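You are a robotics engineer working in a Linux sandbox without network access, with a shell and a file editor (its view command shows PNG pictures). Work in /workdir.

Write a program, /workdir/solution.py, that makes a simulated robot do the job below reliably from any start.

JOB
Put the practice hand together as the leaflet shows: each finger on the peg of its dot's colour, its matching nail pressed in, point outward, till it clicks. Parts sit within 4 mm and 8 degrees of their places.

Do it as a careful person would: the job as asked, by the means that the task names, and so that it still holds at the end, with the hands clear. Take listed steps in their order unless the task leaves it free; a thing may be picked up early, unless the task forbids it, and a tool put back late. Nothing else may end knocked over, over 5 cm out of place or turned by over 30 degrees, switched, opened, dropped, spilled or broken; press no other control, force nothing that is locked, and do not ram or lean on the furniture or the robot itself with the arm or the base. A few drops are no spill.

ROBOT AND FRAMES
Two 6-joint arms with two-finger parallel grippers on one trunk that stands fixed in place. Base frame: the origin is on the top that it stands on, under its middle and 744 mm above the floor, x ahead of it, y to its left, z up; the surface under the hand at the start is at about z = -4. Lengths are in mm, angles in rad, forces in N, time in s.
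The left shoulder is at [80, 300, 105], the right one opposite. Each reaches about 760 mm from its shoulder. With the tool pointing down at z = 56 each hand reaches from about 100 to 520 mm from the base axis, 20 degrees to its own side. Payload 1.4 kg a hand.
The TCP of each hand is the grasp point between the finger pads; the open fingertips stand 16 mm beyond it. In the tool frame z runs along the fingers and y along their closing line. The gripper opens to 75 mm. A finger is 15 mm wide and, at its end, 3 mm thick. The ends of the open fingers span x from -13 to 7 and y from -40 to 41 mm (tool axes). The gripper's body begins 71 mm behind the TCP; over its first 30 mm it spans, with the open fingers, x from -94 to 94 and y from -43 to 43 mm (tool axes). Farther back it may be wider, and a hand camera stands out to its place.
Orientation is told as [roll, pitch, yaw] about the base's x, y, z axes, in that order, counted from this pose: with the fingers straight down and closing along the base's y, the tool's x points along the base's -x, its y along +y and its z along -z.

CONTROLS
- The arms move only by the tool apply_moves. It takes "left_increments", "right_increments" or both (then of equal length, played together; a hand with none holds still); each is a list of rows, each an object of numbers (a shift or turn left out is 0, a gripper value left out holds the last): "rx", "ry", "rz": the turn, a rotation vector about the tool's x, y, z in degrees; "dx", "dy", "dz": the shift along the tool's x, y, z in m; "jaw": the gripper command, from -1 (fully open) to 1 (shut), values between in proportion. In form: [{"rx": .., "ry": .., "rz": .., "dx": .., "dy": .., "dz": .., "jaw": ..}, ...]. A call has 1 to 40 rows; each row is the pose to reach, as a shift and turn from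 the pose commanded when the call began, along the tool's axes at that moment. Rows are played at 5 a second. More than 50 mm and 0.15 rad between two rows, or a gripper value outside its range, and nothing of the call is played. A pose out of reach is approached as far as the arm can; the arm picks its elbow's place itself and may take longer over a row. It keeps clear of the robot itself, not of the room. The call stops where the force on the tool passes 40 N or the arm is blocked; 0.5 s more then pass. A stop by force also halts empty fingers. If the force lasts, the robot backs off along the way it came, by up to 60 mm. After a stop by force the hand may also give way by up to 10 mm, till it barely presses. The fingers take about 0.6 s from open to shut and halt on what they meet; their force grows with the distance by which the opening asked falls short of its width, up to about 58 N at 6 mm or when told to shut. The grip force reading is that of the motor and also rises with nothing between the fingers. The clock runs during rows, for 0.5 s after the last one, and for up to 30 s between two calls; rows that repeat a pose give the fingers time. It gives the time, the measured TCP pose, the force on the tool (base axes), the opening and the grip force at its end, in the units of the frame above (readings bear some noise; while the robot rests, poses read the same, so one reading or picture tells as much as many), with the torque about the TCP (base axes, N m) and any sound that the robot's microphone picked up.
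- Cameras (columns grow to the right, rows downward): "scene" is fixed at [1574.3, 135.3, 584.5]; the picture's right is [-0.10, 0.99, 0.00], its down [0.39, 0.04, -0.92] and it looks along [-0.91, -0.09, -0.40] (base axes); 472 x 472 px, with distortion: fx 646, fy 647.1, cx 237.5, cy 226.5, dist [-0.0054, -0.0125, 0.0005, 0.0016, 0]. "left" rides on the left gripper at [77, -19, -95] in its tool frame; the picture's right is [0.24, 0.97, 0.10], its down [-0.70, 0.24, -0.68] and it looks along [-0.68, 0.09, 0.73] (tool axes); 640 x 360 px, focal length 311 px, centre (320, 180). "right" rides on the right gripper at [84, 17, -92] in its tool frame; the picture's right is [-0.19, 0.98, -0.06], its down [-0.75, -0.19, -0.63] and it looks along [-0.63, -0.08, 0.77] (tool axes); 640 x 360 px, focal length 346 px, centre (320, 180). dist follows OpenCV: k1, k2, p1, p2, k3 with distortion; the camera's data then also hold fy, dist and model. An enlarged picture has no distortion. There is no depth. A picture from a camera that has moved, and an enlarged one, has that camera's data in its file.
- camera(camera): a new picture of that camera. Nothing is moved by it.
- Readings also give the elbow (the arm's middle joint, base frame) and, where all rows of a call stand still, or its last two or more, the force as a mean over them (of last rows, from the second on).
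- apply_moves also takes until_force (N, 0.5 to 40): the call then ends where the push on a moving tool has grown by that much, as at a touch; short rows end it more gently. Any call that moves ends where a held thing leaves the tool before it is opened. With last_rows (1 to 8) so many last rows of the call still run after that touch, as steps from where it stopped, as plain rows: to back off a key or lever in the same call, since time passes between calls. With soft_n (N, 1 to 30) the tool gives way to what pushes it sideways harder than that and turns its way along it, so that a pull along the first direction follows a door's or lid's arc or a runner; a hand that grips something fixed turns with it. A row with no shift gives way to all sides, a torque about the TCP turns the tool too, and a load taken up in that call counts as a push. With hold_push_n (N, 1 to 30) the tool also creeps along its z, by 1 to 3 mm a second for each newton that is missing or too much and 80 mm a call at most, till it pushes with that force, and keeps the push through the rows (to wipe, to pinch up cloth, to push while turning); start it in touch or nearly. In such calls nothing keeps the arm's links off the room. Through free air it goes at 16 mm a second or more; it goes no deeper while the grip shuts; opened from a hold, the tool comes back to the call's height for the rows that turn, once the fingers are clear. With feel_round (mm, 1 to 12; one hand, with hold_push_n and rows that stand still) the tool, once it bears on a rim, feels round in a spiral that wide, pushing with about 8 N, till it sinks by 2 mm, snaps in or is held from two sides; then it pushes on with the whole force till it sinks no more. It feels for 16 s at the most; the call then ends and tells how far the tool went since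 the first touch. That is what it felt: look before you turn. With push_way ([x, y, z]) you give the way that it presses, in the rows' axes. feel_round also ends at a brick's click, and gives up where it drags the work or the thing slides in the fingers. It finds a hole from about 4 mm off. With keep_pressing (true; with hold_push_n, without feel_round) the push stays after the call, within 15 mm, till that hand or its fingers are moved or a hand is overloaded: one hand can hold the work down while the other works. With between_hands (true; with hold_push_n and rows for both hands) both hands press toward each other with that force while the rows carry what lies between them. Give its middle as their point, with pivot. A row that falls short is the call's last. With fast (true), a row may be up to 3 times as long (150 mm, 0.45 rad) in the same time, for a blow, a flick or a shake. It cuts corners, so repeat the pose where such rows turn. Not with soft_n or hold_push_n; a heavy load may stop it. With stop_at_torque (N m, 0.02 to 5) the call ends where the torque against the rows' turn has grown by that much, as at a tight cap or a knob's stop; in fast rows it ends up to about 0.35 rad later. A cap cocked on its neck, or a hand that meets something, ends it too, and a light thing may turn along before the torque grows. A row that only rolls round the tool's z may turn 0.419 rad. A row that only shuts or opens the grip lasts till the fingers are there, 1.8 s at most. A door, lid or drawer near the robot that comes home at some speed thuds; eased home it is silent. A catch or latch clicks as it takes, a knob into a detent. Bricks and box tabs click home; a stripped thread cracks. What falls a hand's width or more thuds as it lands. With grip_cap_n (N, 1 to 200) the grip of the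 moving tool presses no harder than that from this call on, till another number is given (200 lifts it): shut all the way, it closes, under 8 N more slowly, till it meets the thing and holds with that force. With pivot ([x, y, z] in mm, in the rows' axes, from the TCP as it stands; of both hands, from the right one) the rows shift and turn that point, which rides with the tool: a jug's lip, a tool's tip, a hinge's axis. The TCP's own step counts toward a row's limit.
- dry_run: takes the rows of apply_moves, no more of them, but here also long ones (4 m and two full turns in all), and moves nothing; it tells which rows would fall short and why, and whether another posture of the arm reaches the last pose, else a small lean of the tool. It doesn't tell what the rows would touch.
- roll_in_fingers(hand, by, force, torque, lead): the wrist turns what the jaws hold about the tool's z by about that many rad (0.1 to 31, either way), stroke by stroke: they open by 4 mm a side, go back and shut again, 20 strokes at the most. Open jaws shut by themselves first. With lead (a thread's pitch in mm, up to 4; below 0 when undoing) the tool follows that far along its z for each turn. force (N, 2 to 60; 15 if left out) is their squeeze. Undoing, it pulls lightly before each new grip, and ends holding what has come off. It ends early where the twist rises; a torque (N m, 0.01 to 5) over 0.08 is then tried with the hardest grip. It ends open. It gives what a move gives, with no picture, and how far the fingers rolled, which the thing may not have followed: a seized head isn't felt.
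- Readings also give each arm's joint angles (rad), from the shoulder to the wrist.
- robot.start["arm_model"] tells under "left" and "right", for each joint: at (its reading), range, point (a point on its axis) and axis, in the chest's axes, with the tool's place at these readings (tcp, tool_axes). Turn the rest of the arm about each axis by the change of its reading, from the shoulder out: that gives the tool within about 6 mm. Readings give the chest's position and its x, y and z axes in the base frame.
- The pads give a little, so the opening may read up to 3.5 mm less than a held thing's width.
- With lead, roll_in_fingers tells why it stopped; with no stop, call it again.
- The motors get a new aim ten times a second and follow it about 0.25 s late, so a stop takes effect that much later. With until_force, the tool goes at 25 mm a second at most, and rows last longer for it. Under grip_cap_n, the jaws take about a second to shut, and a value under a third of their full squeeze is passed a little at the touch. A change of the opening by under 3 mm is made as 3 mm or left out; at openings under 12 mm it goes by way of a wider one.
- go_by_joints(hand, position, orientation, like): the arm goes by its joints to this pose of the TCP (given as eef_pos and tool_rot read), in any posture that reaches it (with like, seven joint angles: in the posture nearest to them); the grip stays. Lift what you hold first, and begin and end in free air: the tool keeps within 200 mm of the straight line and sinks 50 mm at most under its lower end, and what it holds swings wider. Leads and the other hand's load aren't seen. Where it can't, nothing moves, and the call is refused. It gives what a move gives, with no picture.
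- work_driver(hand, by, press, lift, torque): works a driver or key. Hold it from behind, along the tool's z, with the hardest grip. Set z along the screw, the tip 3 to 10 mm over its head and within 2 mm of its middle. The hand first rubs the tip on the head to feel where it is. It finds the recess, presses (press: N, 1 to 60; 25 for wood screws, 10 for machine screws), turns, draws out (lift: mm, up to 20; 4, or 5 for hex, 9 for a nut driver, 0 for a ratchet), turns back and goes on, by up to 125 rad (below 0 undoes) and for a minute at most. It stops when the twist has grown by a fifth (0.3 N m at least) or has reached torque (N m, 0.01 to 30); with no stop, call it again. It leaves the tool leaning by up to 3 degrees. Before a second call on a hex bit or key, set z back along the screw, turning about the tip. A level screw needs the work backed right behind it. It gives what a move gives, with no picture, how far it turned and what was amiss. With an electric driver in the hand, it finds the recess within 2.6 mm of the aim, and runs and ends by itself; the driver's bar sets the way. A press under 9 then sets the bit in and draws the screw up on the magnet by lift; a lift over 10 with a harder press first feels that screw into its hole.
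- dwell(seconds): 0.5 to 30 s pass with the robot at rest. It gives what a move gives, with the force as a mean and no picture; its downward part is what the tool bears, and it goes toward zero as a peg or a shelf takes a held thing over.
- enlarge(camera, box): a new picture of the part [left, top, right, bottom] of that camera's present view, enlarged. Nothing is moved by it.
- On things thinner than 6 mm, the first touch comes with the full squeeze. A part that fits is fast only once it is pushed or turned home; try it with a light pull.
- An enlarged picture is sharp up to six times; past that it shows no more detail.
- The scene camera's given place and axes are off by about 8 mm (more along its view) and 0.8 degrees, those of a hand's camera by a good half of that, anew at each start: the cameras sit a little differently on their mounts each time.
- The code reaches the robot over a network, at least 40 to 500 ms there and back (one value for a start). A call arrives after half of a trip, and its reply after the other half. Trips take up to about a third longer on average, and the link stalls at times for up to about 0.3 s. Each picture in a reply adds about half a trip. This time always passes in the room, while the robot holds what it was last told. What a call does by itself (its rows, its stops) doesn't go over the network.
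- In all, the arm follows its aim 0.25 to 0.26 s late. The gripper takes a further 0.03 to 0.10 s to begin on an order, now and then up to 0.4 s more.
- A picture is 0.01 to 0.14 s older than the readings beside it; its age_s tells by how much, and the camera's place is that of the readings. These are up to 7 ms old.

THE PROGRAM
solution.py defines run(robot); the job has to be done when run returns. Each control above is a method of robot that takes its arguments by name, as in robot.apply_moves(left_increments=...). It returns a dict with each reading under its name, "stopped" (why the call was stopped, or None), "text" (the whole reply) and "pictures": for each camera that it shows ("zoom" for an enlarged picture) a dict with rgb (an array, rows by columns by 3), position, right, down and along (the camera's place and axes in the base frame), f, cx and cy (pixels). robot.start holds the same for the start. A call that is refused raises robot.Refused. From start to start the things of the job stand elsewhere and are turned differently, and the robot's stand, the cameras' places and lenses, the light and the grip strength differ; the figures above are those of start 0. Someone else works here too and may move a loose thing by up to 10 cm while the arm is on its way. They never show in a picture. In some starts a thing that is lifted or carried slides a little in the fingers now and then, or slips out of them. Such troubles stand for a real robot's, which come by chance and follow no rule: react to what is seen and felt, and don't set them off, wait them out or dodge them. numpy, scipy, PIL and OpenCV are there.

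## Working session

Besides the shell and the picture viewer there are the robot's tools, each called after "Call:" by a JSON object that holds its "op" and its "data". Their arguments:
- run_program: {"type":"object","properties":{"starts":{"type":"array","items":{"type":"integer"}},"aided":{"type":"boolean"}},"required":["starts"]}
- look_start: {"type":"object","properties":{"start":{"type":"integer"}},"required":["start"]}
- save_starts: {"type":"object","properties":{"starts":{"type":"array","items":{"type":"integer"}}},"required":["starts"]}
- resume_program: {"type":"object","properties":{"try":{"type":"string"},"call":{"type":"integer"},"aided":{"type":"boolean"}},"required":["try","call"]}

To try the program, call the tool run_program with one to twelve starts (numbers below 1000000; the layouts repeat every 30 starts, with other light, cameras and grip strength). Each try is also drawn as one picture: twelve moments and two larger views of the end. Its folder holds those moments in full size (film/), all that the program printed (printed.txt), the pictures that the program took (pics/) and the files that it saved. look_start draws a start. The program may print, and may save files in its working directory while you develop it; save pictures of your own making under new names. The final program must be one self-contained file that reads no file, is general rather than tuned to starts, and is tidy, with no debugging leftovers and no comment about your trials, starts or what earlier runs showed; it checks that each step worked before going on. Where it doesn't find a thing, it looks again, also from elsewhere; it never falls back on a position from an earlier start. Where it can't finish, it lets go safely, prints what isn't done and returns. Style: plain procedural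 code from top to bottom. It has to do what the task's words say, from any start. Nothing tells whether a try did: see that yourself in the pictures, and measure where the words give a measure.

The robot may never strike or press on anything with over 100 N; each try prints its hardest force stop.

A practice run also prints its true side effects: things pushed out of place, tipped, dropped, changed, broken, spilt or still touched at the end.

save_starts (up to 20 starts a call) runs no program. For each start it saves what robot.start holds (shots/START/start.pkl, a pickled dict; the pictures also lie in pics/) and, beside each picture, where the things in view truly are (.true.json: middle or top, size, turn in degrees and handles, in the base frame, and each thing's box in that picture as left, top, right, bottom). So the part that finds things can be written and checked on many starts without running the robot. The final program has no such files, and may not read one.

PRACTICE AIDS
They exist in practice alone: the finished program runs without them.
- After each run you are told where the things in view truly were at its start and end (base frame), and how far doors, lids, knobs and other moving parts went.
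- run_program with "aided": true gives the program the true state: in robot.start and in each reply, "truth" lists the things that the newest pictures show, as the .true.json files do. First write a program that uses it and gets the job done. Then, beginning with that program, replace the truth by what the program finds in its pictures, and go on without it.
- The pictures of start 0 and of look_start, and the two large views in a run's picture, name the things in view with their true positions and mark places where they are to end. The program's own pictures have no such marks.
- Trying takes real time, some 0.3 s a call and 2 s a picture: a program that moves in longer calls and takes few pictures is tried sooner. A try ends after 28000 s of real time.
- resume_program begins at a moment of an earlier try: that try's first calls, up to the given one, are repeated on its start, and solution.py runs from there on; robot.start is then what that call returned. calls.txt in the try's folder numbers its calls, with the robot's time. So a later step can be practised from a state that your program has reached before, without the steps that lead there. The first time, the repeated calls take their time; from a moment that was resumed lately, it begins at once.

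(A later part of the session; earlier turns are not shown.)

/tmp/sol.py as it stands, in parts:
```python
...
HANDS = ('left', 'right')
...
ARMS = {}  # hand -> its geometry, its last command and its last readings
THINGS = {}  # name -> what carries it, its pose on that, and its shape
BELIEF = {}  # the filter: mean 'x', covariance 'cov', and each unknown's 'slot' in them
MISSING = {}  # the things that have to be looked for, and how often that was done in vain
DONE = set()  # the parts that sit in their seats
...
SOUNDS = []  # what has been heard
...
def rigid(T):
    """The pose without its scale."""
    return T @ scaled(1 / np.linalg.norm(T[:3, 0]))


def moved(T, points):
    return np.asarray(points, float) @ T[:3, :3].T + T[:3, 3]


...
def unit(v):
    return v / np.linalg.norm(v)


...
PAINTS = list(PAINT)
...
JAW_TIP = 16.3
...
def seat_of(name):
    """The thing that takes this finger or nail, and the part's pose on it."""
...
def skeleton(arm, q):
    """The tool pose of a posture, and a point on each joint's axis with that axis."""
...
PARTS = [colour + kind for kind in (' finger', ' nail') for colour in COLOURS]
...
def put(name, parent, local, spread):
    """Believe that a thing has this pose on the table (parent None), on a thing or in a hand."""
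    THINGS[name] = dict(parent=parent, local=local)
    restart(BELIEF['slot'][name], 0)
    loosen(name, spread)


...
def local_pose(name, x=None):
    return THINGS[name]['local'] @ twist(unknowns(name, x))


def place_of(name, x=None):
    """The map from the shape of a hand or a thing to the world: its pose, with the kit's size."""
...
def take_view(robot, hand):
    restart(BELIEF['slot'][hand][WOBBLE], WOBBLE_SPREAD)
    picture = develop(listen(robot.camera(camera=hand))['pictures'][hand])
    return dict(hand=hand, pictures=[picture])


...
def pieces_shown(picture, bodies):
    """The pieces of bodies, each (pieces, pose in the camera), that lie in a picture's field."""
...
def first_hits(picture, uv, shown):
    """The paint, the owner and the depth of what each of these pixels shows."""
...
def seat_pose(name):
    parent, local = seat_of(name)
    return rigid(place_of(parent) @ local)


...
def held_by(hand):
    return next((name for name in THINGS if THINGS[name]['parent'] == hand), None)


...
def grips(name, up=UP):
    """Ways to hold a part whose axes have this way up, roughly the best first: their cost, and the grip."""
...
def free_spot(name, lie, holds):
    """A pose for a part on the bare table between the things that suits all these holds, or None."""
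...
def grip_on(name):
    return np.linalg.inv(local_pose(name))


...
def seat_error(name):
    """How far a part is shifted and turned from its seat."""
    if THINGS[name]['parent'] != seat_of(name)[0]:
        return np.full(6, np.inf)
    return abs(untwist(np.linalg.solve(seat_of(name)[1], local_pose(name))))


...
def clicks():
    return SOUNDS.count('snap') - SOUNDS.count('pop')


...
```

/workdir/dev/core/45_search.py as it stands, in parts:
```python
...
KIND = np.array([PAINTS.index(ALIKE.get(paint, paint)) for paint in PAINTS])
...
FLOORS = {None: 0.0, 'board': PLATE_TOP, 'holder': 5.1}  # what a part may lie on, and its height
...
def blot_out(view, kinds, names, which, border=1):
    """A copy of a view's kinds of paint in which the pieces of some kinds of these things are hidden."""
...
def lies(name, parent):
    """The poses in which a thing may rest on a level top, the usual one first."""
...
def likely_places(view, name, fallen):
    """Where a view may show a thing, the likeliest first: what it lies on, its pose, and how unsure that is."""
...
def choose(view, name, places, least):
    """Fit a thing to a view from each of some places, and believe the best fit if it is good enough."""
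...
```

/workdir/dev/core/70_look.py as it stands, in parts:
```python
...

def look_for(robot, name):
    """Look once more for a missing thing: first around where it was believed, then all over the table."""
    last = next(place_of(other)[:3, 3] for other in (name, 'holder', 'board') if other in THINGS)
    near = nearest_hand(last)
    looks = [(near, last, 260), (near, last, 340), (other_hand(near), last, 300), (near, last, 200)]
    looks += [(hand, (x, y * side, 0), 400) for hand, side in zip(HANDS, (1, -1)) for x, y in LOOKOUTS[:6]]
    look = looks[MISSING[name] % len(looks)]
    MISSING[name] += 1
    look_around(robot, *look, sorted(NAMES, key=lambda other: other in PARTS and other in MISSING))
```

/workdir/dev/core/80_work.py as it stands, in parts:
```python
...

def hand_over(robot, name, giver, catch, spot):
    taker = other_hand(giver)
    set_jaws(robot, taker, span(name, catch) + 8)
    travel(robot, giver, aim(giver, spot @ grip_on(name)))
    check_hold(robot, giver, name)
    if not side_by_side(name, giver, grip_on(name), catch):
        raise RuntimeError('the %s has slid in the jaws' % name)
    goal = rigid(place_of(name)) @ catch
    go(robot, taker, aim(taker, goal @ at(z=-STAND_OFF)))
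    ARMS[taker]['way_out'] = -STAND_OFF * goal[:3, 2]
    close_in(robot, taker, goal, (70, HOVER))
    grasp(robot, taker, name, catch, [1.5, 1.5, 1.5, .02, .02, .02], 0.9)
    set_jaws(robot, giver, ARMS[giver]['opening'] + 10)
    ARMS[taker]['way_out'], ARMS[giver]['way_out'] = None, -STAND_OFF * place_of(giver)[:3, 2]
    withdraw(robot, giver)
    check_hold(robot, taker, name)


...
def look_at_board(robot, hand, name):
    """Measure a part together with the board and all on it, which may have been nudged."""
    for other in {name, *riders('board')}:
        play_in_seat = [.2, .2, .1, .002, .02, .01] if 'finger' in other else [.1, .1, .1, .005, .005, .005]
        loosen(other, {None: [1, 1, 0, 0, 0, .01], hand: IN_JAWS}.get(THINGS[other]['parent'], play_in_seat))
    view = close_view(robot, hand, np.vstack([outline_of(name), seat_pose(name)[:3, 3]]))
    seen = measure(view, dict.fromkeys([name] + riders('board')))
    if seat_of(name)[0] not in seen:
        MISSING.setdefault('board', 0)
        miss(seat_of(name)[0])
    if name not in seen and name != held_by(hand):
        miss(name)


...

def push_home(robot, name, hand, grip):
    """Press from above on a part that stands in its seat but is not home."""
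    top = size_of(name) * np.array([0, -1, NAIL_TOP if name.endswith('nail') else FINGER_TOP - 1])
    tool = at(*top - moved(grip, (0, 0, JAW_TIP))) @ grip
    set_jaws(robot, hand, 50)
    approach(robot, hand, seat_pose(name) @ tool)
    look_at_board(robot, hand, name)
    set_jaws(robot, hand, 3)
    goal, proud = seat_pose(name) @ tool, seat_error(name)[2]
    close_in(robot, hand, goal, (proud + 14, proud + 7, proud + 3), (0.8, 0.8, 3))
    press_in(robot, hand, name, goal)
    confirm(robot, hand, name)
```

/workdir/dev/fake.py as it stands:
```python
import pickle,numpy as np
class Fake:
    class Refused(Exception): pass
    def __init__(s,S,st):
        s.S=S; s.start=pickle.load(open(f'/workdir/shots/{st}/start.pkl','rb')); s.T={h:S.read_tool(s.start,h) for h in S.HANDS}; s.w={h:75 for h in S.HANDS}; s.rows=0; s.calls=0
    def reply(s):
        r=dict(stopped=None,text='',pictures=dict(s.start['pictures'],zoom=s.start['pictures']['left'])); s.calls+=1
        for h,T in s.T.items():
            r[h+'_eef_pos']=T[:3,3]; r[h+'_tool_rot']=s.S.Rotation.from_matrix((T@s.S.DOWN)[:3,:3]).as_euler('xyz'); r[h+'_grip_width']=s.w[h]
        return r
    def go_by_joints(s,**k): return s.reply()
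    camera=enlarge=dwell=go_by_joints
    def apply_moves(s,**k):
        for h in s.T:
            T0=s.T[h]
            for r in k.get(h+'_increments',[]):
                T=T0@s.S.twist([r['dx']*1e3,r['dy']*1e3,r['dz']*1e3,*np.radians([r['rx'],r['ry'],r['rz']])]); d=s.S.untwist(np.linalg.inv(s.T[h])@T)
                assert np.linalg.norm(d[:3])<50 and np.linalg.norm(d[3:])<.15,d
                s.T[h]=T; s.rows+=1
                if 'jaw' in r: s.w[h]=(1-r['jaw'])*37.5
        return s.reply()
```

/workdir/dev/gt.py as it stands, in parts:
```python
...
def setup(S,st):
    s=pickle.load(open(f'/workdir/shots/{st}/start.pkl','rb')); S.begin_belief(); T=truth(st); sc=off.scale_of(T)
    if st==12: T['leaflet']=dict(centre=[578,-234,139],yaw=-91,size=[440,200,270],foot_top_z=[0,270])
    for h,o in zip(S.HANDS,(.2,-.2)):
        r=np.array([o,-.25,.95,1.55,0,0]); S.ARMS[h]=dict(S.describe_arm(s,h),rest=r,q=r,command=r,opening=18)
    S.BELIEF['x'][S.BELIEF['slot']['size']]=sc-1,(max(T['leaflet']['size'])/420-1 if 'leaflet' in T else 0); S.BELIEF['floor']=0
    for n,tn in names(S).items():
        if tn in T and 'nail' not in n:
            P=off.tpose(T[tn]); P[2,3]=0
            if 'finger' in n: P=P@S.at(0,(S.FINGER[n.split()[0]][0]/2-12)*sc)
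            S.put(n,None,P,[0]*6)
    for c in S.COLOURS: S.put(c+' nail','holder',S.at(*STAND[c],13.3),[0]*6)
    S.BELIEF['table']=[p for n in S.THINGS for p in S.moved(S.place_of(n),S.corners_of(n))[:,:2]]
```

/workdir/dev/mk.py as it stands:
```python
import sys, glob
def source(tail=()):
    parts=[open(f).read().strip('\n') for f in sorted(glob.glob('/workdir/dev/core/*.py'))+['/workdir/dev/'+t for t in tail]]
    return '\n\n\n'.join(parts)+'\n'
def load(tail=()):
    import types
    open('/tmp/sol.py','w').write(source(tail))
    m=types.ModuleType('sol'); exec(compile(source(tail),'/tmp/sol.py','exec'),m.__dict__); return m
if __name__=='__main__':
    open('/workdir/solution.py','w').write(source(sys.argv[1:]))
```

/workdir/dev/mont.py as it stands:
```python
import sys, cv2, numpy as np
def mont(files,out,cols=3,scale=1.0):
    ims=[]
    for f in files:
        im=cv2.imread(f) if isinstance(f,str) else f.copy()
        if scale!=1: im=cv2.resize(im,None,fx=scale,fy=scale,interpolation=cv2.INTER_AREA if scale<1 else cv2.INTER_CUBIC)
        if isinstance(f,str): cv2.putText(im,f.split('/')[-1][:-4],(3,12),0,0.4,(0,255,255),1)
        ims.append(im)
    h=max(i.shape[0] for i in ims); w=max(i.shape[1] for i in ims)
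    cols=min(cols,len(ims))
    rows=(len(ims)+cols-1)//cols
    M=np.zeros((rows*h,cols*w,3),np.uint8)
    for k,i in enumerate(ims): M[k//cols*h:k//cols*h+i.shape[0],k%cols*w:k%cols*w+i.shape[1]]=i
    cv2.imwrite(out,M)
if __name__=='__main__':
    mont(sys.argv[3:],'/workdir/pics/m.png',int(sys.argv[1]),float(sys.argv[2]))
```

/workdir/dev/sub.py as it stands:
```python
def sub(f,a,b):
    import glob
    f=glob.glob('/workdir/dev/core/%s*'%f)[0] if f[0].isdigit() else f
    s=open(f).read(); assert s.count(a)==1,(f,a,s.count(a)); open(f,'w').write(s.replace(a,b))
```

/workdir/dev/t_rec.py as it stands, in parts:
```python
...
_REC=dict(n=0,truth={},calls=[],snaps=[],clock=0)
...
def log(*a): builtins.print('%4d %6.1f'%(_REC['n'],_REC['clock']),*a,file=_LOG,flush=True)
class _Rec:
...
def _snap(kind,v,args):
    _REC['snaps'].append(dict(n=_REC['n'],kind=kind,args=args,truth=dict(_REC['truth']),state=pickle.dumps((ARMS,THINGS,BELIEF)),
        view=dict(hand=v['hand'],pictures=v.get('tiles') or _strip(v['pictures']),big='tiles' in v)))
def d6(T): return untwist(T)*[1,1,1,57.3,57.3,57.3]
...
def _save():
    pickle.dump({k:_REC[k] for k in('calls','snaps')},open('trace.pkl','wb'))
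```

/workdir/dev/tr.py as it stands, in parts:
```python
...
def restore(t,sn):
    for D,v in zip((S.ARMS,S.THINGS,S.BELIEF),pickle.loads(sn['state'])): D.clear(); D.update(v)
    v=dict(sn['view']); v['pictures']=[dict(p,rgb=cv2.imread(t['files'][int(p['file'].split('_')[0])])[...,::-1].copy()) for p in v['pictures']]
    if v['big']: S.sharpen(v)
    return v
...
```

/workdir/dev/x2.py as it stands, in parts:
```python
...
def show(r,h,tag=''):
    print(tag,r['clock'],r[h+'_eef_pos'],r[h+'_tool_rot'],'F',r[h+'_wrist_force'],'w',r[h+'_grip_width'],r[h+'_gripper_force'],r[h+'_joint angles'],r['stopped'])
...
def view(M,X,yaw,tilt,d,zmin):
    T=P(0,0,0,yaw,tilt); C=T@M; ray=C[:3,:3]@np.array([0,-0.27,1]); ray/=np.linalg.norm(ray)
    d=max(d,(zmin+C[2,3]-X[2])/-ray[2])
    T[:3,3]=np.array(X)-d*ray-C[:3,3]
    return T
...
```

View /workdir/pics/m.png

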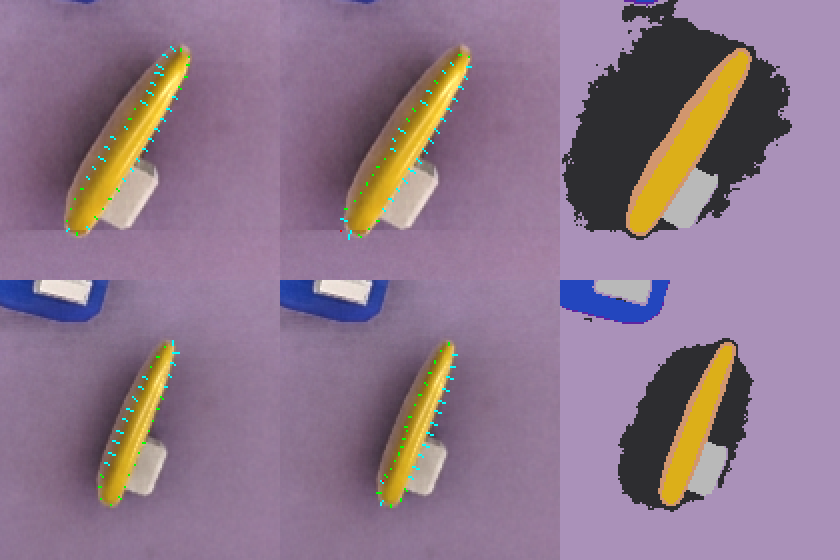

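```bash
cd /workdir/dev && python3 - <<'E'
from sub import sub
sub('20',"'white': (220, 215, 210), 'tab': (220, 215, 210),\n         ","'white': (220, 215, 210), ")
sub('20',"'tab', .4)","'white', .5)")
sub('40',"    keep &= (paint[0] != PAINTS.index('tab')) | (owner[2] == owner[0])\n","")
sub('45',"'tab': 'grey', ","")
sub('45',"""    usable &= paint != PAINTS.index('tab')
""","")
sub('45',"def pattern(name, lie, ground):","def pattern(name, lie):")
sub('45',"    kinds = np.where(owner < 0, ground, KIND[paint])","    kinds = telling(name, KIND[paint])")
sub('45',"def pattern(",'''def telling(name, kinds):
    """The kinds of paint as they count for finding a thing: to a part, black and grey are just ground."""
    return kinds * ~np.isin(kinds, [PAINTS.index('black'), PAINTS.index('grey')]) if name in PARTS else kinds


def pattern(''')
sub('45',"""    paints, owners, _ = first_hits(picture, middles, pieces_shown(picture, plates))
    patches = [(middle, (large + [None])[owner], KIND[paint]) for middle, paint, owner in zip(middles, paints, owners)]
    return [patch for patch in patches if patch[1] in FLOORS]
""","""    under = [(large + [None])[owner] for owner in first_hits(picture, middles, pieces_shown(picture, plates))[1]]
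    return [(middle, floor) for middle, floor in zip(middles, under) if floor in FLOORS]
""")
sub('45',"their pixel, and the thing and paint under them","their pixel and what lies under them")
sub('45',"""    if fallen:
        known""","""    view = dict(view, kinds=telling(name, view['kinds']))
    if fallen:
        known""")
sub('45',"view = dict(view, kinds=blot_out(view, view['kinds'], known, [kind, PAINTS.index('skin')], 2))","view['kinds'] = blot_out(view, view['kinds'], known, [kind, PAINTS.index('skin')], 2)")
sub('45',"    for parent, ground in dict.fromkeys(patch[1:] for patch in patches):","    for parent in dict.fromkeys(floor for _, floor in patches):")
sub('45',"pattern(name, lie, ground)","pattern(name, lie)")
sub('45',"(patch[0] for patch in patches if patch[1:] == (parent, ground))","(middle for middle, floor in patches if floor == parent)")
sub('45',"""    return choose(view, name, likely_places(view, name, fallen), 0.8 if fallen else 0.7 if name in PARTS else 0.55)""","""    least = {'finger': 0.76, 'nail': 0.65}.get(name.split()[-1], 0.55)
    return choose(view, name, likely_places(view, name, fallen), least)""")
E
cd ..; export OMP_NUM_THREADS=1; (python3 dev/td.py 018_start13 >/tmp/a.txt 2>&1 & sleep 1; python3 dev/td.py 018_start22 >/tmp/b.txt 2>&1; wait); cat /tmp/a.txt /tmp/b.txt | sed -E 's/\[[^]]*\] .s//; s/\|[^|]*$//' | grep -v "f T 0 .* 1  9"
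```

```text
167 ten T 180 127 1  98-26 r-179 y-53 | 98-49 r0 y-55 
179 ten T 180 127 1  97-15 r177 y-53 | 94-39 r0 y-51 
208 bln T 180 139 1  98-33 r-179 y-41 | 98-56 r21 y-41 
219 bln T 180 139 1  96-27 r179 y-41 | 97-49 r0 y-41 
247 yen T 90 -69 0  63-37 r95 y-137 | 52-33 r84 y43 
258 yen T 90 -69 0  48-61 r93 y-139 | 42-58 r-87 y-142 
286 pun T 44 145 1  100-2 r-42 y145 | 92-3 r64 y147 
298 pun T 44 145 1  100-3 r-42 y145 | 90-7 r41 y146 
326 ren T 180 -72 1  100-15 r-174 y107 | 97-34 r26 y108 
337 ren T 180 -72 1  97-14 r-176 y108 | 97-32 r-3 y106 
408 blf T 0 -174 1  100-5 r0 y-174 | 99-21 r-177 y-173 
490 puf T 74 -102 1  96-1 r-75 y-92 | 63-11 r-147 y-88 
501 puf T 74 -102 1  98-1 r-75 y-92 | 69-10 r-149 y-89 
154 ten T 180 86 1  92-67 r179 y-93 | 96-91 r-32 y-94 
165 ten T 180 86 1  84-80 r179 y-93 | 0-0 r0 y12 
197 bln T 180 -55 1  93-16 r179 y124 | 92-39 r-22 y123 
208 bln T 180 -55 1  91-22 r179 y124 | 73-43 r0 y125 
236 yen T 39 5 1  100-7 r-39 y5 | 75-10 r37 y5 
247 yen T 39 5 1  100-7 r-39 y5 | 81-38 r-115 y5 
281 pun T 180 -23 1  82-55 r-177 y156 | 85-84 r0 y160 
293 pun T 180 -23 0  0-0 r0 y-18
321 ren T 15 -37 1  100-8 r-6 y-37 | 58-30 r168 y-40 
332 ren T 15 -37 1  100-6 r0 y-37 | 74-24 r179 y-37 
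363 tef T 90 31 1  92-3 r91 y-59 | 59-9 r176 y-61 
374 tef T 90 31 1  87-3 r91 y-59 | 67-8 r178 y-61 
402 blf T 90 65 1  89-3 r-86 y154 | 65-8 r173 y157 
414 blf T 90 65 1  83-4 r-86 y154 | 72-7 r173 y157 
```

```bash
cd /workdir/dev && cat > t_dev.py <<'E'
_close_in,_press,_run,_print,_choose=close_in,press,run,print,choose
def print(*a): log('PRINT',*a)
def err(hand,goal,h=0):
    T=place_of(hand); return (moved(T,(0,0,14))-moved(goal,(0,0,14))-h).round(1),d6(np.linalg.inv(goal)@T)[3:].round(1)
def close_in(robot,hand,goal,heights,*w):
    n=_REC['n']; a=ARMS[hand]; h=heights[-1]
    try: _close_in(robot,hand,goal,heights,*w)
    finally: log('  lower %.1f'%h,'+%d'%(_REC['n']-n-len(heights)),*err(hand,goal,h*unit(a['way_out'])),'lag',((a['command']-a['q'])*1000).round())
def press(robot,hand,goal,place,force):
    z=_press(robot,hand,goal,place,force); r=_REC['calls'][-1][3]; n=held_by(hand)
    log('  press',force,'%.1f'%z,*err(hand,goal),'F',r.get(hand+'_wrist_force'),r[hand+'_grip_width'],r.get('heard') or '','rel',d6(np.linalg.inv(seat_pose(n))@rigid(place_of(n))).round(1) if n else ''); return z
def _g(g): return '%s p%d r%d k%d %s'%(moved(g,(0,0,JAW_TIP)).round(1),np.degrees(np.arcsin(np.clip(g[1,2],-1,1))),np.degrees(np.arctan2(g[0,2],-g[2,2])),np.degrees(g[1,1]),'rt'[int(g[1,0]<0)])
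def choose(v,name,*a):
    if held_by(v['hand'])!=name: return _choose(v,name,*a)
    _snap('choose',v,name); r=_choose(v,name,*a); log('  choose',name,r,_g(grip_on(name))); return r
def _wrap(k,show):
    f=globals()[k]
    def g(robot,*a):
        _REC['snaps'].append(dict(n=_REC['n'],kind='plan',args=(k,)+a,state=pickle.dumps((ARMS,THINGS,BELIEF,MISSING,DONE))))
        log('STEP',k,*show(*a)); return f(robot,*a)
    globals()[k]=g
_wrap('pick',lambda n,h,g:(n,h,_g(g),THINGS[n]['parent']))
_wrap('insert',lambda n,h:(n,h,_g(grip_on(n))))
_wrap('push_home',lambda n,h,g:(n,h,seat_error(n)))
_wrap('set_down',lambda n,h,s:(n,h,_g(grip_on(n)),d6(s).round()))
_wrap('hand_over',lambda n,h,c,s:(n,h,_g(grip_on(n)),'->',_g(c),s[:3,3].round()))
_wrap('look_for',lambda n:(n,MISSING[n]))
_wrap('inspect',lambda:())
_confirm=confirm
def confirm(robot,hand,name):
    _confirm(robot,hand,name); log('SEATED',name,d6(np.linalg.inv(seat_of(name)[1])@local_pose(name)).round(1),clicks())
def run(robot):
    t=time.time()
    try: _run(_Rec(robot))
    except Exception: log('CRASH',traceback.format_exc()); _print('CRASH')
    log('END %.0f s'%(time.time()-t)); _print(len(DONE),'done',_REC['n'],'calls %.0f s'%(time.time()-t)); _save()
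E
sed -i 's/(ARMS,THINGS,BELIEF))/(ARMS,THINGS,BELIEF,MISSING,DONE))/' t_rec.py
sed -i 's/(S.ARMS,S.THINGS,S.BELIEF),/(S.ARMS,S.THINGS,S.BELIEF,S.MISSING,S.DONE),/' tr.py
sed -i 's/opening=18)/opening=18,way_out=None,halted=False)/' gt.py
cat > smoke.py <<'E'
# whole run on a fake robot: perfect joints, vision stubbed. TUMBLE=1 lays the parts out in odd lies
import mk,gt,time,sys,os,numpy as np
from fake import Fake
for st in map(int,sys.argv[1:]):
    os.makedirs(f'/tmp/smoke/{st}',exist_ok=True); os.chdir(f'/tmp/smoke/{st}')
    S=mk.load(['t_rec.py','t_dev.py']); F=Fake(S,st); t=time.time(); S._REC['limit']=3000
    def wake(robot):
        gt.setup(S,st)
        for h,a in S.ARMS.items(): F.T[h]=S.skeleton(a,a['q'])[0]; F.w[h]=18; a['lag']=S.LAG*0
        S.MISSING.clear(); S.LAG=S.LAG*0
        for k,n in enumerate(S.PARTS):
            if n not in S.THINGS: S.put(n,*S.seat_of(n),[0]*6)
            elif os.environ.get('TUMBLE'):
                L=S.lies(n,None); T=S.rigid(S.place_of(n))
                if 'nail' in n: T=S.free_spot(n,np.eye(4),[(S.HANDS[k%2],next(S.grips(n))[1])])
                S.put(n,None,T@L[1+k%(len(L)-1)],[0]*6)
    S.wake=wake; S.survey=lambda r:None
    S._measure=lambda v,names,*a,**k:list(names)
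    S._find=lambda v,n,*a,**k:n in S.THINGS
    S._choose=lambda *a:True; S.sharpen=lambda v:v
    S.overview=lambda r,h:S.take_view(r,h)
    S._snap=lambda *a:None
    sj=S.set_jaws
    S.set_jaws=lambda r,h,o,**k:sj(r,h,o or 13,**k)
    pr=S._press
    def press(r,h,g,p,f):
        z=pr(r,h,g,p,f)
        if f==18: S.SOUNDS.append('snap')
        if f<=3: pr(r,h,g,p,0)
        return 0
    S._press=press; S.PATIENCE=14
    S._print=lambda *a:None
    S.run(F)
    L=open('log.txt').read().split('\n'); o={}
    for w in [l.split() for l in L if 'STEP' in l and 'inspect' not in l]:
        k=w[4][0]+w[5][0]; o[k]=o.get(k,'')+{'pick':w[6][0].upper(),'hand_over':'h','look_for':'?','push_home':'v'}.get(w[3],'')
    print(st,' '.join('%-3s'%v for v in o.values()),F.calls,'%.0fs'%(time.time()-t),list(dict.fromkeys(l[18:70] for l in L if 'PRINT' in l and 'together' not in l)),flush=True)
    if any('CRASH' in l for l in L): print('\n'.join(L[-14:]))
E
cat > tp.sh <<'E'
export OMP_NUM_THREADS=1; (python3 dev/smoke.py ${A:-$(seq 0 14)} > /tmp/a.txt 2>&1 & sleep 1; python3 dev/smoke.py ${B:-$(seq 15 29)} > /tmp/b.txt 2>&1; wait); cat /tmp/a.txt /tmp/b.txt
E
cd ..; A="1 0 3" B="7 10 27" bash dev/tp.sh
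```

```text
1 LLvv Lvv Lvv Lvv LLvv Rvv Rvv Rvv Rvv Rvv 877 27s ['Not done: teal finger, blue finger, yellow finger, p']
0 RLvv Rvv RLvv RLvv RLvv Rvv Rvv RLvv RLvv RLvv 1009 36s ['Not done: teal finger, blue finger, yellow finger, p']
3 LRvv RRvv LRvv RRvv Rvv Rvv RRvv Rvv Lvv Rvv 948 28s ['Not done: teal finger, blue finger, yellow finger, p']
7 Lvv Lvv Lvv Lvv Lvv Rvv RRvv RLvv Rvv RRvv 900 27s ['Not done: teal finger, blue finger, yellow finger, p']
10 Rvv Rvv RLvv LRvv Rvv RRvv RRvv RLvv RRvv RRvv 1005 30s ['Not done: teal finger, blue finger, yellow finger, p']
27 LLRvv RRvv Rvv LRvv Rvv Lvv Rvv Rvv Rvv Rvv 914 29s ['Not done: teal finger, blue finger, yellow finger, p']
```

```bash
cd /workdir && wc -l dev/core/*.py && cat dev/core/10_base.py dev/core/90_run.py && cat dev/tp.sh
```

```text
   79 dev/core/10_base.py
  134 dev/core/20_shapes.py
  176 dev/core/30_arm.py
  209 dev/core/40_outline.py
  227 dev/core/45_search.py
  159 dev/core/50_room.py
   84 dev/core/55_move.py
  150 dev/core/60_plan.py
   67 dev/core/70_look.py
  237 dev/core/80_work.py
   91 dev/core/90_run.py
 1613 total
"""Put the practice hand together: five fingers on their pegs, then five nails into the tips.

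The hand cameras find the things by their colours and measure them by their outlines. One Kalman
filter holds where the things lie, how large they are and how far the arms' readings are off, so
the arms are steered in true places. The world frame is the base frame with z = 0 on the table.
"""
import functools
import itertools
import re

import cv2
import numpy as np
from scipy.spatial import ConvexHull
from scipy.spatial.distance import cdist
from scipy.spatial.transform import Rotation

HANDS = ('left', 'right')
COLOURS = ('teal', 'blue', 'yellow', 'purple', 'red')  # in the order of the leaflet's steps
UP = np.array([0.0, 0.0, 1.0])
DOWN = np.diag([-1.0, 1.0, -1.0, 1.0])  # the tool pointing straight down

ARMS = {}  # hand -> its geometry, its last command and its last readings
THINGS = {}  # name -> what carries it, its pose on that, and its shape
BELIEF = {}  # the filter: mean 'x', covariance 'cov', and each unknown's 'slot' in them
MISSING = {}  # the things that have to be looked for, and how often that was done in vain
DONE = set()  # the parts that sit in their seats
TRIED = []  # the poses that the hands have gone for
SOUNDS = []  # what has been heard
CHANCE = np.random.default_rng(0)


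# ---------------------------------------------------------------- geometry

def pose(rotation, position):
    T = np.eye(4)
    T[:3, :3], T[:3, 3] = rotation, position
    return T


def twist(d):
    """The pose given by a shift and a rotation vector."""
    return pose(cv2.Rodrigues(np.array(d[3:], float))[0], d[:3])


def untwist(T):
    return np.r_[T[:3, 3], Rotation.from_matrix(T[:3, :3]).as_rotvec()]


def at(x=0.0, y=0.0, z=0.0, yaw=0.0):
    return twist([x, y, z, 0, 0, yaw])


def turn(axis, angle):
    return twist(np.eye(6)[3 + axis] * angle)


def scaled(factor):
    return np.diag([factor, factor, factor, 1.0])


def rigid(T):
    """The pose without its scale."""
    return T @ scaled(1 / np.linalg.norm(T[:3, 0]))


def moved(T, points):
    return np.asarray(points, float) @ T[:3, :3].T + T[:3, 3]


def heading(T):
    return np.arctan2(-T[0, 1], T[1, 1])


def unit(v):
    return v / np.linalg.norm(v)


def other_hand(hand):
    return HANDS[hand == HANDS[0]]
# ---------------------------------------------------------------- the job

PATIENCE = 60  # for each part: a step uses one of it, a step that goes wrong four


def recover(robot):
    """After a step went wrong: note what has slipped out of the hands, and back them out."""
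    for hand, arm in ARMS.items():
        name = held_by(hand)
        if name and arm['opening'] < EMPTY:
            put(name, None, at(*place_of(name)[:2, 3]), ON_TABLE)
            MISSING.setdefault(name, 0)
        if arm['halted'] or arm['way_out'] is not None:
            withdraw(robot, hand)
        if arm['halted']:
            take_command(robot, hand)


def attempt(robot, step, *arguments):
    """Take a step, and tell whether it worked."""
    try:
        recover(robot)
        step(robot, *arguments)
    except (RuntimeError, robot.Refused) as setback:
        print(setback)
        return False
    return True


def advance(robot, name):
    """Take the next step that brings a part nearer to its seat."""
    for hand in HANDS:
        if held_by(hand) in MISSING or held_by(hand) not in (None, name):
            return put_aside(robot, held_by(hand), hand)
    for needed in ('board', seat_of(name)[0], name):
        if needed in MISSING:
            return look_for(robot, needed)
    hand, (holds, detour) = THINGS[name]['parent'], seatings(name)
    if stands_in_seat(name):
        return push_home(robot, name, *holds[0])
    if hand not in HANDS:
        return pick(robot, name, *best_pick(name))
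    if seating(name, hand, grip_on(name), surroundings(hand)) < detour + 0.7:
        return insert(robot, name, hand)
    return change_grip(robot, name, hand, holds)


def inspect(robot):
    """Look the finished hand over, and take back what does not show in its seat."""
    for name in PARTS:
        loosen(name, [.5, .5, 1.5, .02, .02, .02] if name.endswith('finger') else IN_JAWS)
    middle = np.mean([seat_pose(name)[:3, 3] for name in PARTS], axis=0)
    unseen = set(PARTS)
    for distance in (230, 260, 300):
        if unseen:
            unseen -= set(look_around(robot, nearest_hand(middle), middle, distance, ['board'] + PARTS))
    DONE.difference_update(name for name in PARTS if name in unseen or not sits_home(name))


def assemble(robot):
    """Fit the parts in the leaflet's order, each till it is done or the patience with it ends."""
    patience = dict.fromkeys(PARTS, PATIENCE)
    while len(DONE) < len(PARTS):
        name = next(part for part in PARTS if part not in DONE)
        if patience[name] <= 0:
            return False
        patience[name] -= 1 if attempt(robot, advance, name) else 4
        DONE.difference_update([part for part in DONE if not stands_in_seat(part)])
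    return True


def stand_back(robot):
    for hand in HANDS:
        if held_by(hand):
            put_aside(robot, held_by(hand), hand)
    for hand in HANDS:
        park(robot, hand)


def run(robot):
    wake(robot)
    if any(attempt(robot, survey) for _ in range(3)):
        for _ in range(3):
            if not assemble(robot) or attempt(robot, inspect) and len(DONE) == len(PARTS):
                break
    if not any(attempt(robot, stand_back) for _ in range(4)):
        print('Not done: the hands are not clear.')
    if len(DONE) < len(PARTS):
        print('Not done:', ', '.join(name for name in PARTS if name not in DONE))
    else:
        print('The practice hand is together.')
export OMP_NUM_THREADS=1; (python3 dev/smoke.py ${A:-$(seq 0 14)} > /tmp/a.txt 2>&1 & sleep 1; python3 dev/smoke.py ${B:-$(seq 15 29)} > /tmp/b.txt 2>&1; wait); cat /tmp/a.txt /tmp/b.txt
```

```bash
cd /workdir && cat dev/core/70_look.py dev/core/80_work.py
```

```text
# ---------------------------------------------------------------- looking

LOOKOUTS = [(340, 0), (320, 280), (580, 80), (130, 80), (520, 330), (200, 420), (720, 150)]  # x, y to its side


def close_view(robot, hand, places):
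    """A view from where the hand is, sharpest around some places."""
    view = take_view(robot, hand)
    enlarge_on(robot, view, places, 12)
    return view


def outline_of(name):
    return moved(place_of(name), corners_of(name))


def nearest_hand(place):
    return min(HANDS, key=lambda hand: np.linalg.norm(ARMS[hand]['foot'] - place))


def look_around(robot, hand, target, distance, names):
    """Look at a place from a new side. Gives the names of the things that were seen."""
    if not held_by(hand) and ARMS[hand]['opening'] < 70 and not BELIEF['floor']:
        set_jaws(robot, hand, 75)
    travel(robot, hand, vantage(hand, np.array(target, float), distance))
    view, seen = overview(robot, hand), []
    for name in names:
        if carriers(name)[-1] in HANDS:
            continue
        if (name in THINGS and doubt_of(view, name) < 12 and measure(view, [name])
                or (name in MISSING or name not in DONE) and find(view, name)):
            seen.append(name)
            MISSING.pop(name, None)
    return seen


def survey(robot):
    """Find the things from high above, then let each arm take its bearings on the board."""
    wanted, sightings = NAMES[:-len(COLOURS)], dict.fromkeys(HANDS, 0)
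    for round_ in range(4):
        for hand, side in zip(HANDS, (1, -1)):
            for k in (2 * round_, 2 * round_ + 1):
                if sightings[hand] < 4 or not all(name in THINGS for name in wanted):
                    x, y = LOOKOUTS[k % len(LOOKOUTS)]
                    sightings[hand] += len(look_around(robot, hand, (x, side * y, 0), 520, wanted))
    if 'board' not in THINGS:
        raise RuntimeError('the board is nowhere to be seen')
    BELIEF['floor'] = 0
    for hand, distance in itertools.product(HANDS[::-1], (340, 260)):
        look_around(robot, hand, place_of('board')[:3, 3], distance, wanted)
    BELIEF['table'] = [corner[:2] for name in THINGS for corner in outline_of(name)]


def miss(name, why='the %s is not where it was'):
    MISSING.setdefault(name, 0)
    raise RuntimeError(why % name)


def look_for(robot, name):
    """Look once more for a missing thing: first around where it was believed, then all over the table."""
    last = next(place_of(other)[:3, 3] for other in (name, 'holder', 'board') if other in THINGS)
    near = nearest_hand(last)
    looks = [(near, last, 260), (near, last, 340), (other_hand(near), last, 300), (near, last, 200)]
    looks += [(hand, (x, y * side, 0), 400) for hand, side in zip(HANDS, (1, -1)) for x, y in LOOKOUTS[:6]]
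    look = looks[MISSING[name] % len(looks)]
    MISSING[name] += 1
    look_around(robot, *look, sorted(NAMES, key=lambda other: other in PARTS and other in MISSING))
# ---------------------------------------------------------------- picking up and setting down

IN_JAWS = [.2, .1, .2, .005, .005, .005]  # how far a held part creeps between two looks


def aim(hand, tool):
    q = reach(hand, tool, 0.015)
    if q is None:
        raise RuntimeError("a place is out of the %s arm's reach" % hand)
    return q


def approach(robot, hand, goal):
    """Go to hover over a pose."""
    TRIED.append(goal)
    travel(robot, hand, aim(hand, at(z=HOVER) @ goal))
    ARMS[hand]['way_out'] = HOVER * UP


def close_in(robot, hand, goal, distances, within=np.inf):
    """Come straight toward a pose in steps, each making up for what the joints lagged in the last.

    The last step is repeated till the jaws' tips are within so many mm in x, y and z.
    """
    arm = ARMS[hand]
    for distance in distances + distances[-1:] * 4:
        tool = at(*distance * unit(arm['way_out'])) @ goal
        play(robot, hand, between(hand, arm['command'], aim(hand, tool) + arm['lag'], 10))
        arm['lag'] = np.clip(0.4 * arm['lag'] + 0.6 * (arm['command'] - arm['q']), -0.025, 0.025)
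        error = np.linalg.norm(moved(place_of(hand) - tool, (0, 0, JAW_TIP)) / within)
        if distance == distances[-1] and error < 1:
            return
    if error > 3:
        raise RuntimeError('something is in the way of the %s hand' % hand)


def press(robot, hand, goal, place, force):
    """Push straight down at a place, with the tool at a pose. Gives how far above that it stays."""
    arm, q = ARMS[hand], aim(hand, goal)
    lean = force * weight_torque(*true_skeleton(hand, q)[1:], place) / STIFFNESS
    steps = between(hand, arm['command'], q + arm['lag'] + lean, 3 + force / 4)
    play(robot, hand, steps + steps[-1:])
    return (moved(place_of(hand) @ np.linalg.inv(goal), place) - place)[2]


def withdraw(robot, hand):
    """Back straight out, the way that the hand has come in."""
    arm = ARMS[hand]
    way = HOVER * UP if arm['way_out'] is None else arm['way_out']
    steps = (reach(hand, at(*shift) @ place_of(hand), 0.01) for shift in np.linspace(8 * unit(way), way, 6))
    steps = [q + LAG for q in itertools.takewhile(lambda q: q is not None, steps)]
    arm.update(way_out=None, lag=LAG)
    if steps:
        play(robot, hand, between(hand, arm['command'], steps[0], 12) + steps[1:])


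def grip_on(name):
    return np.linalg.inv(local_pose(name))


def check_hold(robot, hand, name):
    """Measure how a part sits in the jaws, in which it may have slid or rolled."""
    view, before = close_view(robot, hand, outline_of(name)), outline_of(name)
    loosen(name, IN_JAWS)
    if not measure(view, [name], least=0.7) or abs(outline_of(name) - before).max() > 1.5:
        if not choose(sharpen(view), name, places_in_jaws(name), 0.55):
            miss(name, 'the %s does not show in the jaws')


def grasp(robot, hand, name, grip, doubt, within):
    """From close by: look at a part, close in on it, and shut the jaws."""
    for distances, tolerance in (((HOVER - 10, 24, 18), np.inf), ((9, 4, 0), within)):
        loosen(name, doubt)
        if not measure(close_view(robot, hand, outline_of(name)), [name]):
            miss(name)
        close_in(robot, hand, rigid(place_of(name)) @ grip, distances, tolerance)
    set_jaws(robot, hand, 0)
    if ARMS[hand]['opening'] < EMPTY:
        miss(name, 'the jaws have missed the %s')
    put(name, hand, np.linalg.solve(place_of(hand), rigid(place_of(name))), [1, 1, 1, .1, .05, .05])


def pick(robot, name, hand, grip):
    set_jaws(robot, hand, span(name, grip) + 8)
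    approach(robot, hand, rigid(place_of(name)) @ grip)
    grasp(robot, hand, name, grip, [1.5, 1.5, 0, 0, 0, .03], (1.4, 1.4, 0.6) if name.endswith('nail') else 1.8)
    withdraw(robot, hand)
    check_hold(robot, hand, name)


def set_down(robot, name, hand, spot):
    approach(robot, hand, spot @ grip_on(name))
    if name not in MISSING:
        check_hold(robot, hand, name)
    goal, opening = spot @ grip_on(name), ARMS[hand]['opening']
    close_in(robot, hand, goal, (16, 7, 2), 2.5)
    press(robot, hand, goal, goal[:3, 3], 1)
    set_jaws(robot, hand, opening + 9)
    put(name, None, spot, [2, 2, .3, .02, .02, .05])
    withdraw(robot, hand)
    if not measure(close_view(robot, hand, outline_of(name)), [name], least=0.7):
        miss(name)


def put_aside(robot, name, hand):
    """Lay a held part on the bare table, whichever way up."""
    holds = [(hand, grip_on(name))]
    balls = present_balls(hand)
    hanging = at(z=(balls[:, 2] + balls[:, 3]).max() + 0.5) @ DOWN @ local_pose(name)
    for lie in (lies(name, None)[0], hanging):
        spot = free_spot(name, lie, holds)
        if spot is not None:
            return set_down(robot, name, hand, spot)
    raise RuntimeError('there is no room to set the %s down' % name)


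def hand_over(robot, name, giver, catch, spot):
    taker = other_hand(giver)
    set_jaws(robot, taker, span(name, catch) + 8)
    travel(robot, giver, aim(giver, spot @ grip_on(name)))
    check_hold(robot, giver, name)
    if not side_by_side(name, giver, grip_on(name), catch):
        raise RuntimeError('the %s has slid in the jaws' % name)
    goal = rigid(place_of(name)) @ catch
    go(robot, taker, aim(taker, goal @ at(z=-STAND_OFF)))
    ARMS[taker]['way_out'] = -STAND_OFF * goal[:3, 2]
    close_in(robot, taker, goal, (70, HOVER))
    grasp(robot, taker, name, catch, [1.5, 1.5, 1.5, .02, .02, .02], 0.9)
    set_jaws(robot, giver, ARMS[giver]['opening'] + 10)
    ARMS[taker]['way_out'], ARMS[giver]['way_out'] = None, -STAND_OFF * place_of(giver)[:3, 2]
    withdraw(robot, giver)
    check_hold(robot, taker, name)


def change_grip(robot, name, hand, goals):
    """Get a held part nearer to one of some holds: set it down upright, or give it to the other hand."""
    grip, taker = grip_on(name), other_hand(hand)
    for holds in [[(hand, grip), goal] for goal in goals] + [[(hand, grip)]] if grip[2, 2] < -0.5 else []:
        spot = free_spot(name, lies(name, None)[0], holds)
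        if spot is not None:
            return set_down(robot, name, hand, spot)
    room = surroundings(taker)
    offers = sorted(catches(name), key=lambda catch: min(seating(name, taker, catch, room), grip_cost(name, catch) + 2))
    for catch in itertools.islice((catch for catch in offers if side_by_side(name, hand, grip, catch)), 6):
        spot = meeting(name, hand, grip, catch)
        if spot is not None:
            return hand_over(robot, name, hand, catch, spot)
    return put_aside(robot, name, hand)


# ---------------------------------------------------------------- fitting

def seat_error(name):
    """How far a part is shifted and turned from its seat."""
    if THINGS[name]['parent'] != seat_of(name)[0]:
        return np.full(6, np.inf)
    return abs(untwist(np.linalg.solve(seat_of(name)[1], local_pose(name))))


def stands_in_seat(name):
    return (seat_error(name) < [3, 3, 9, .25, .25, .15]).all()


def sits_home(name):
    return (seat_error(name) < [2.5, 2.5, 2.2, .1, .1, .1]).all()


def clicks():
    return SOUNDS.count('snap') - SOUNDS.count('pop')


def look_at_board(robot, hand, name):
    """Measure a part together with the board and all on it, which may have been nudged."""
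    for other in {name, *riders('board')}:
        play_in_seat = [.2, .2, .1, .002, .02, .01] if 'finger' in other else [.1, .1, .1, .005, .005, .005]
        loosen(other, {None: [1, 1, 0, 0, 0, .01], hand: IN_JAWS}.get(THINGS[other]['parent'], play_in_seat))
    view = close_view(robot, hand, np.vstack([outline_of(name), seat_pose(name)[:3, 3]]))
    seen = measure(view, dict.fromkeys([name] + riders('board')))
    if seat_of(name)[0] not in seen:
        MISSING.setdefault('board', 0)
        miss(seat_of(name)[0])
    if name not in seen and name != held_by(hand):
        miss(name)


def press_in(robot, hand, name, goal):
    """Press harder and harder till a finger is down or a nail clicks, and ease off. Did it go down?"""
    nail, before, seat = name.endswith('nail'), clicks(), seat_pose(name)[:3, 3]
    for force in (0, 4, 11, 18, 24, 29):
        height = press(robot, hand, goal, seat, force)
        if force == 4 and height > 7 and held_by(hand):
            return False
        if clicks() > before if nail else force > 4 and height < 0.5:
            break
    return press(robot, hand, goal, seat, 3 if nail else 1) < 3 or clicks() > before


def confirm(robot, hand, name):
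    """Leave a part in its seat and see that it is home. A nail must have clicked."""
    withdraw(robot, hand)
    set_jaws(robot, hand, 50)
    put(name, *seat_of(name), [.7, .7, 1, .02, .03, .03])
    look_at_board(robot, hand, name)
    if not (clicks() > sum(part.endswith('nail') for part in DONE) if name.endswith('nail') else sits_home(name)):
        raise RuntimeError('the %s is not home yet' % name)
    DONE.add(name)


def insert(robot, name, hand):
    nail, goal = name.endswith('nail'), seat_pose(name) @ grip_on(name)
    rim = size_of(name) * (TAB_LENGTH if nail else PEG_HEIGHT)
    stray = at(*CHANCE.normal(0, 0.3 * max(tries(goal) - 0.5, 0), 2))
    approach(robot, hand, goal)
    check_hold(robot, hand, name)
    for heights, within in (((rim + 16, rim + 10), np.inf), ((rim + 6, rim + 3, rim + 1), (0.6, 0.6, 3))):
        look_at_board(robot, hand, name)
        goal = stray @ seat_pose(name) @ grip_on(name)
        close_in(robot, hand, goal, heights, within)
    if not press_in(robot, hand, name, goal):
        raise RuntimeError('the %s has not gone into its seat' % name)
    set_jaws(robot, hand, ARMS[hand]['opening'] + (8 if nail else 4.5))
    put(name, *seat_of(name), IN_JAWS)
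    confirm(robot, hand, name)


def push_home(robot, name, hand, grip):
    """Press from above on a part that stands in its seat but is not home."""
    top = size_of(name) * np.array([0, -1, NAIL_TOP if name.endswith('nail') else FINGER_TOP - 1])
    tool = at(*top - moved(grip, (0, 0, JAW_TIP))) @ grip
    set_jaws(robot, hand, 50)
    approach(robot, hand, seat_pose(name) @ tool)
    look_at_board(robot, hand, name)
    set_jaws(robot, hand, 3)
    goal, proud = seat_pose(name) @ tool, seat_error(name)[2]
    close_in(robot, hand, goal, (proud + 14, proud + 7, proud + 3), (0.8, 0.8, 3))
    press_in(robot, hand, name, goal)
    confirm(robot, hand, name)
```

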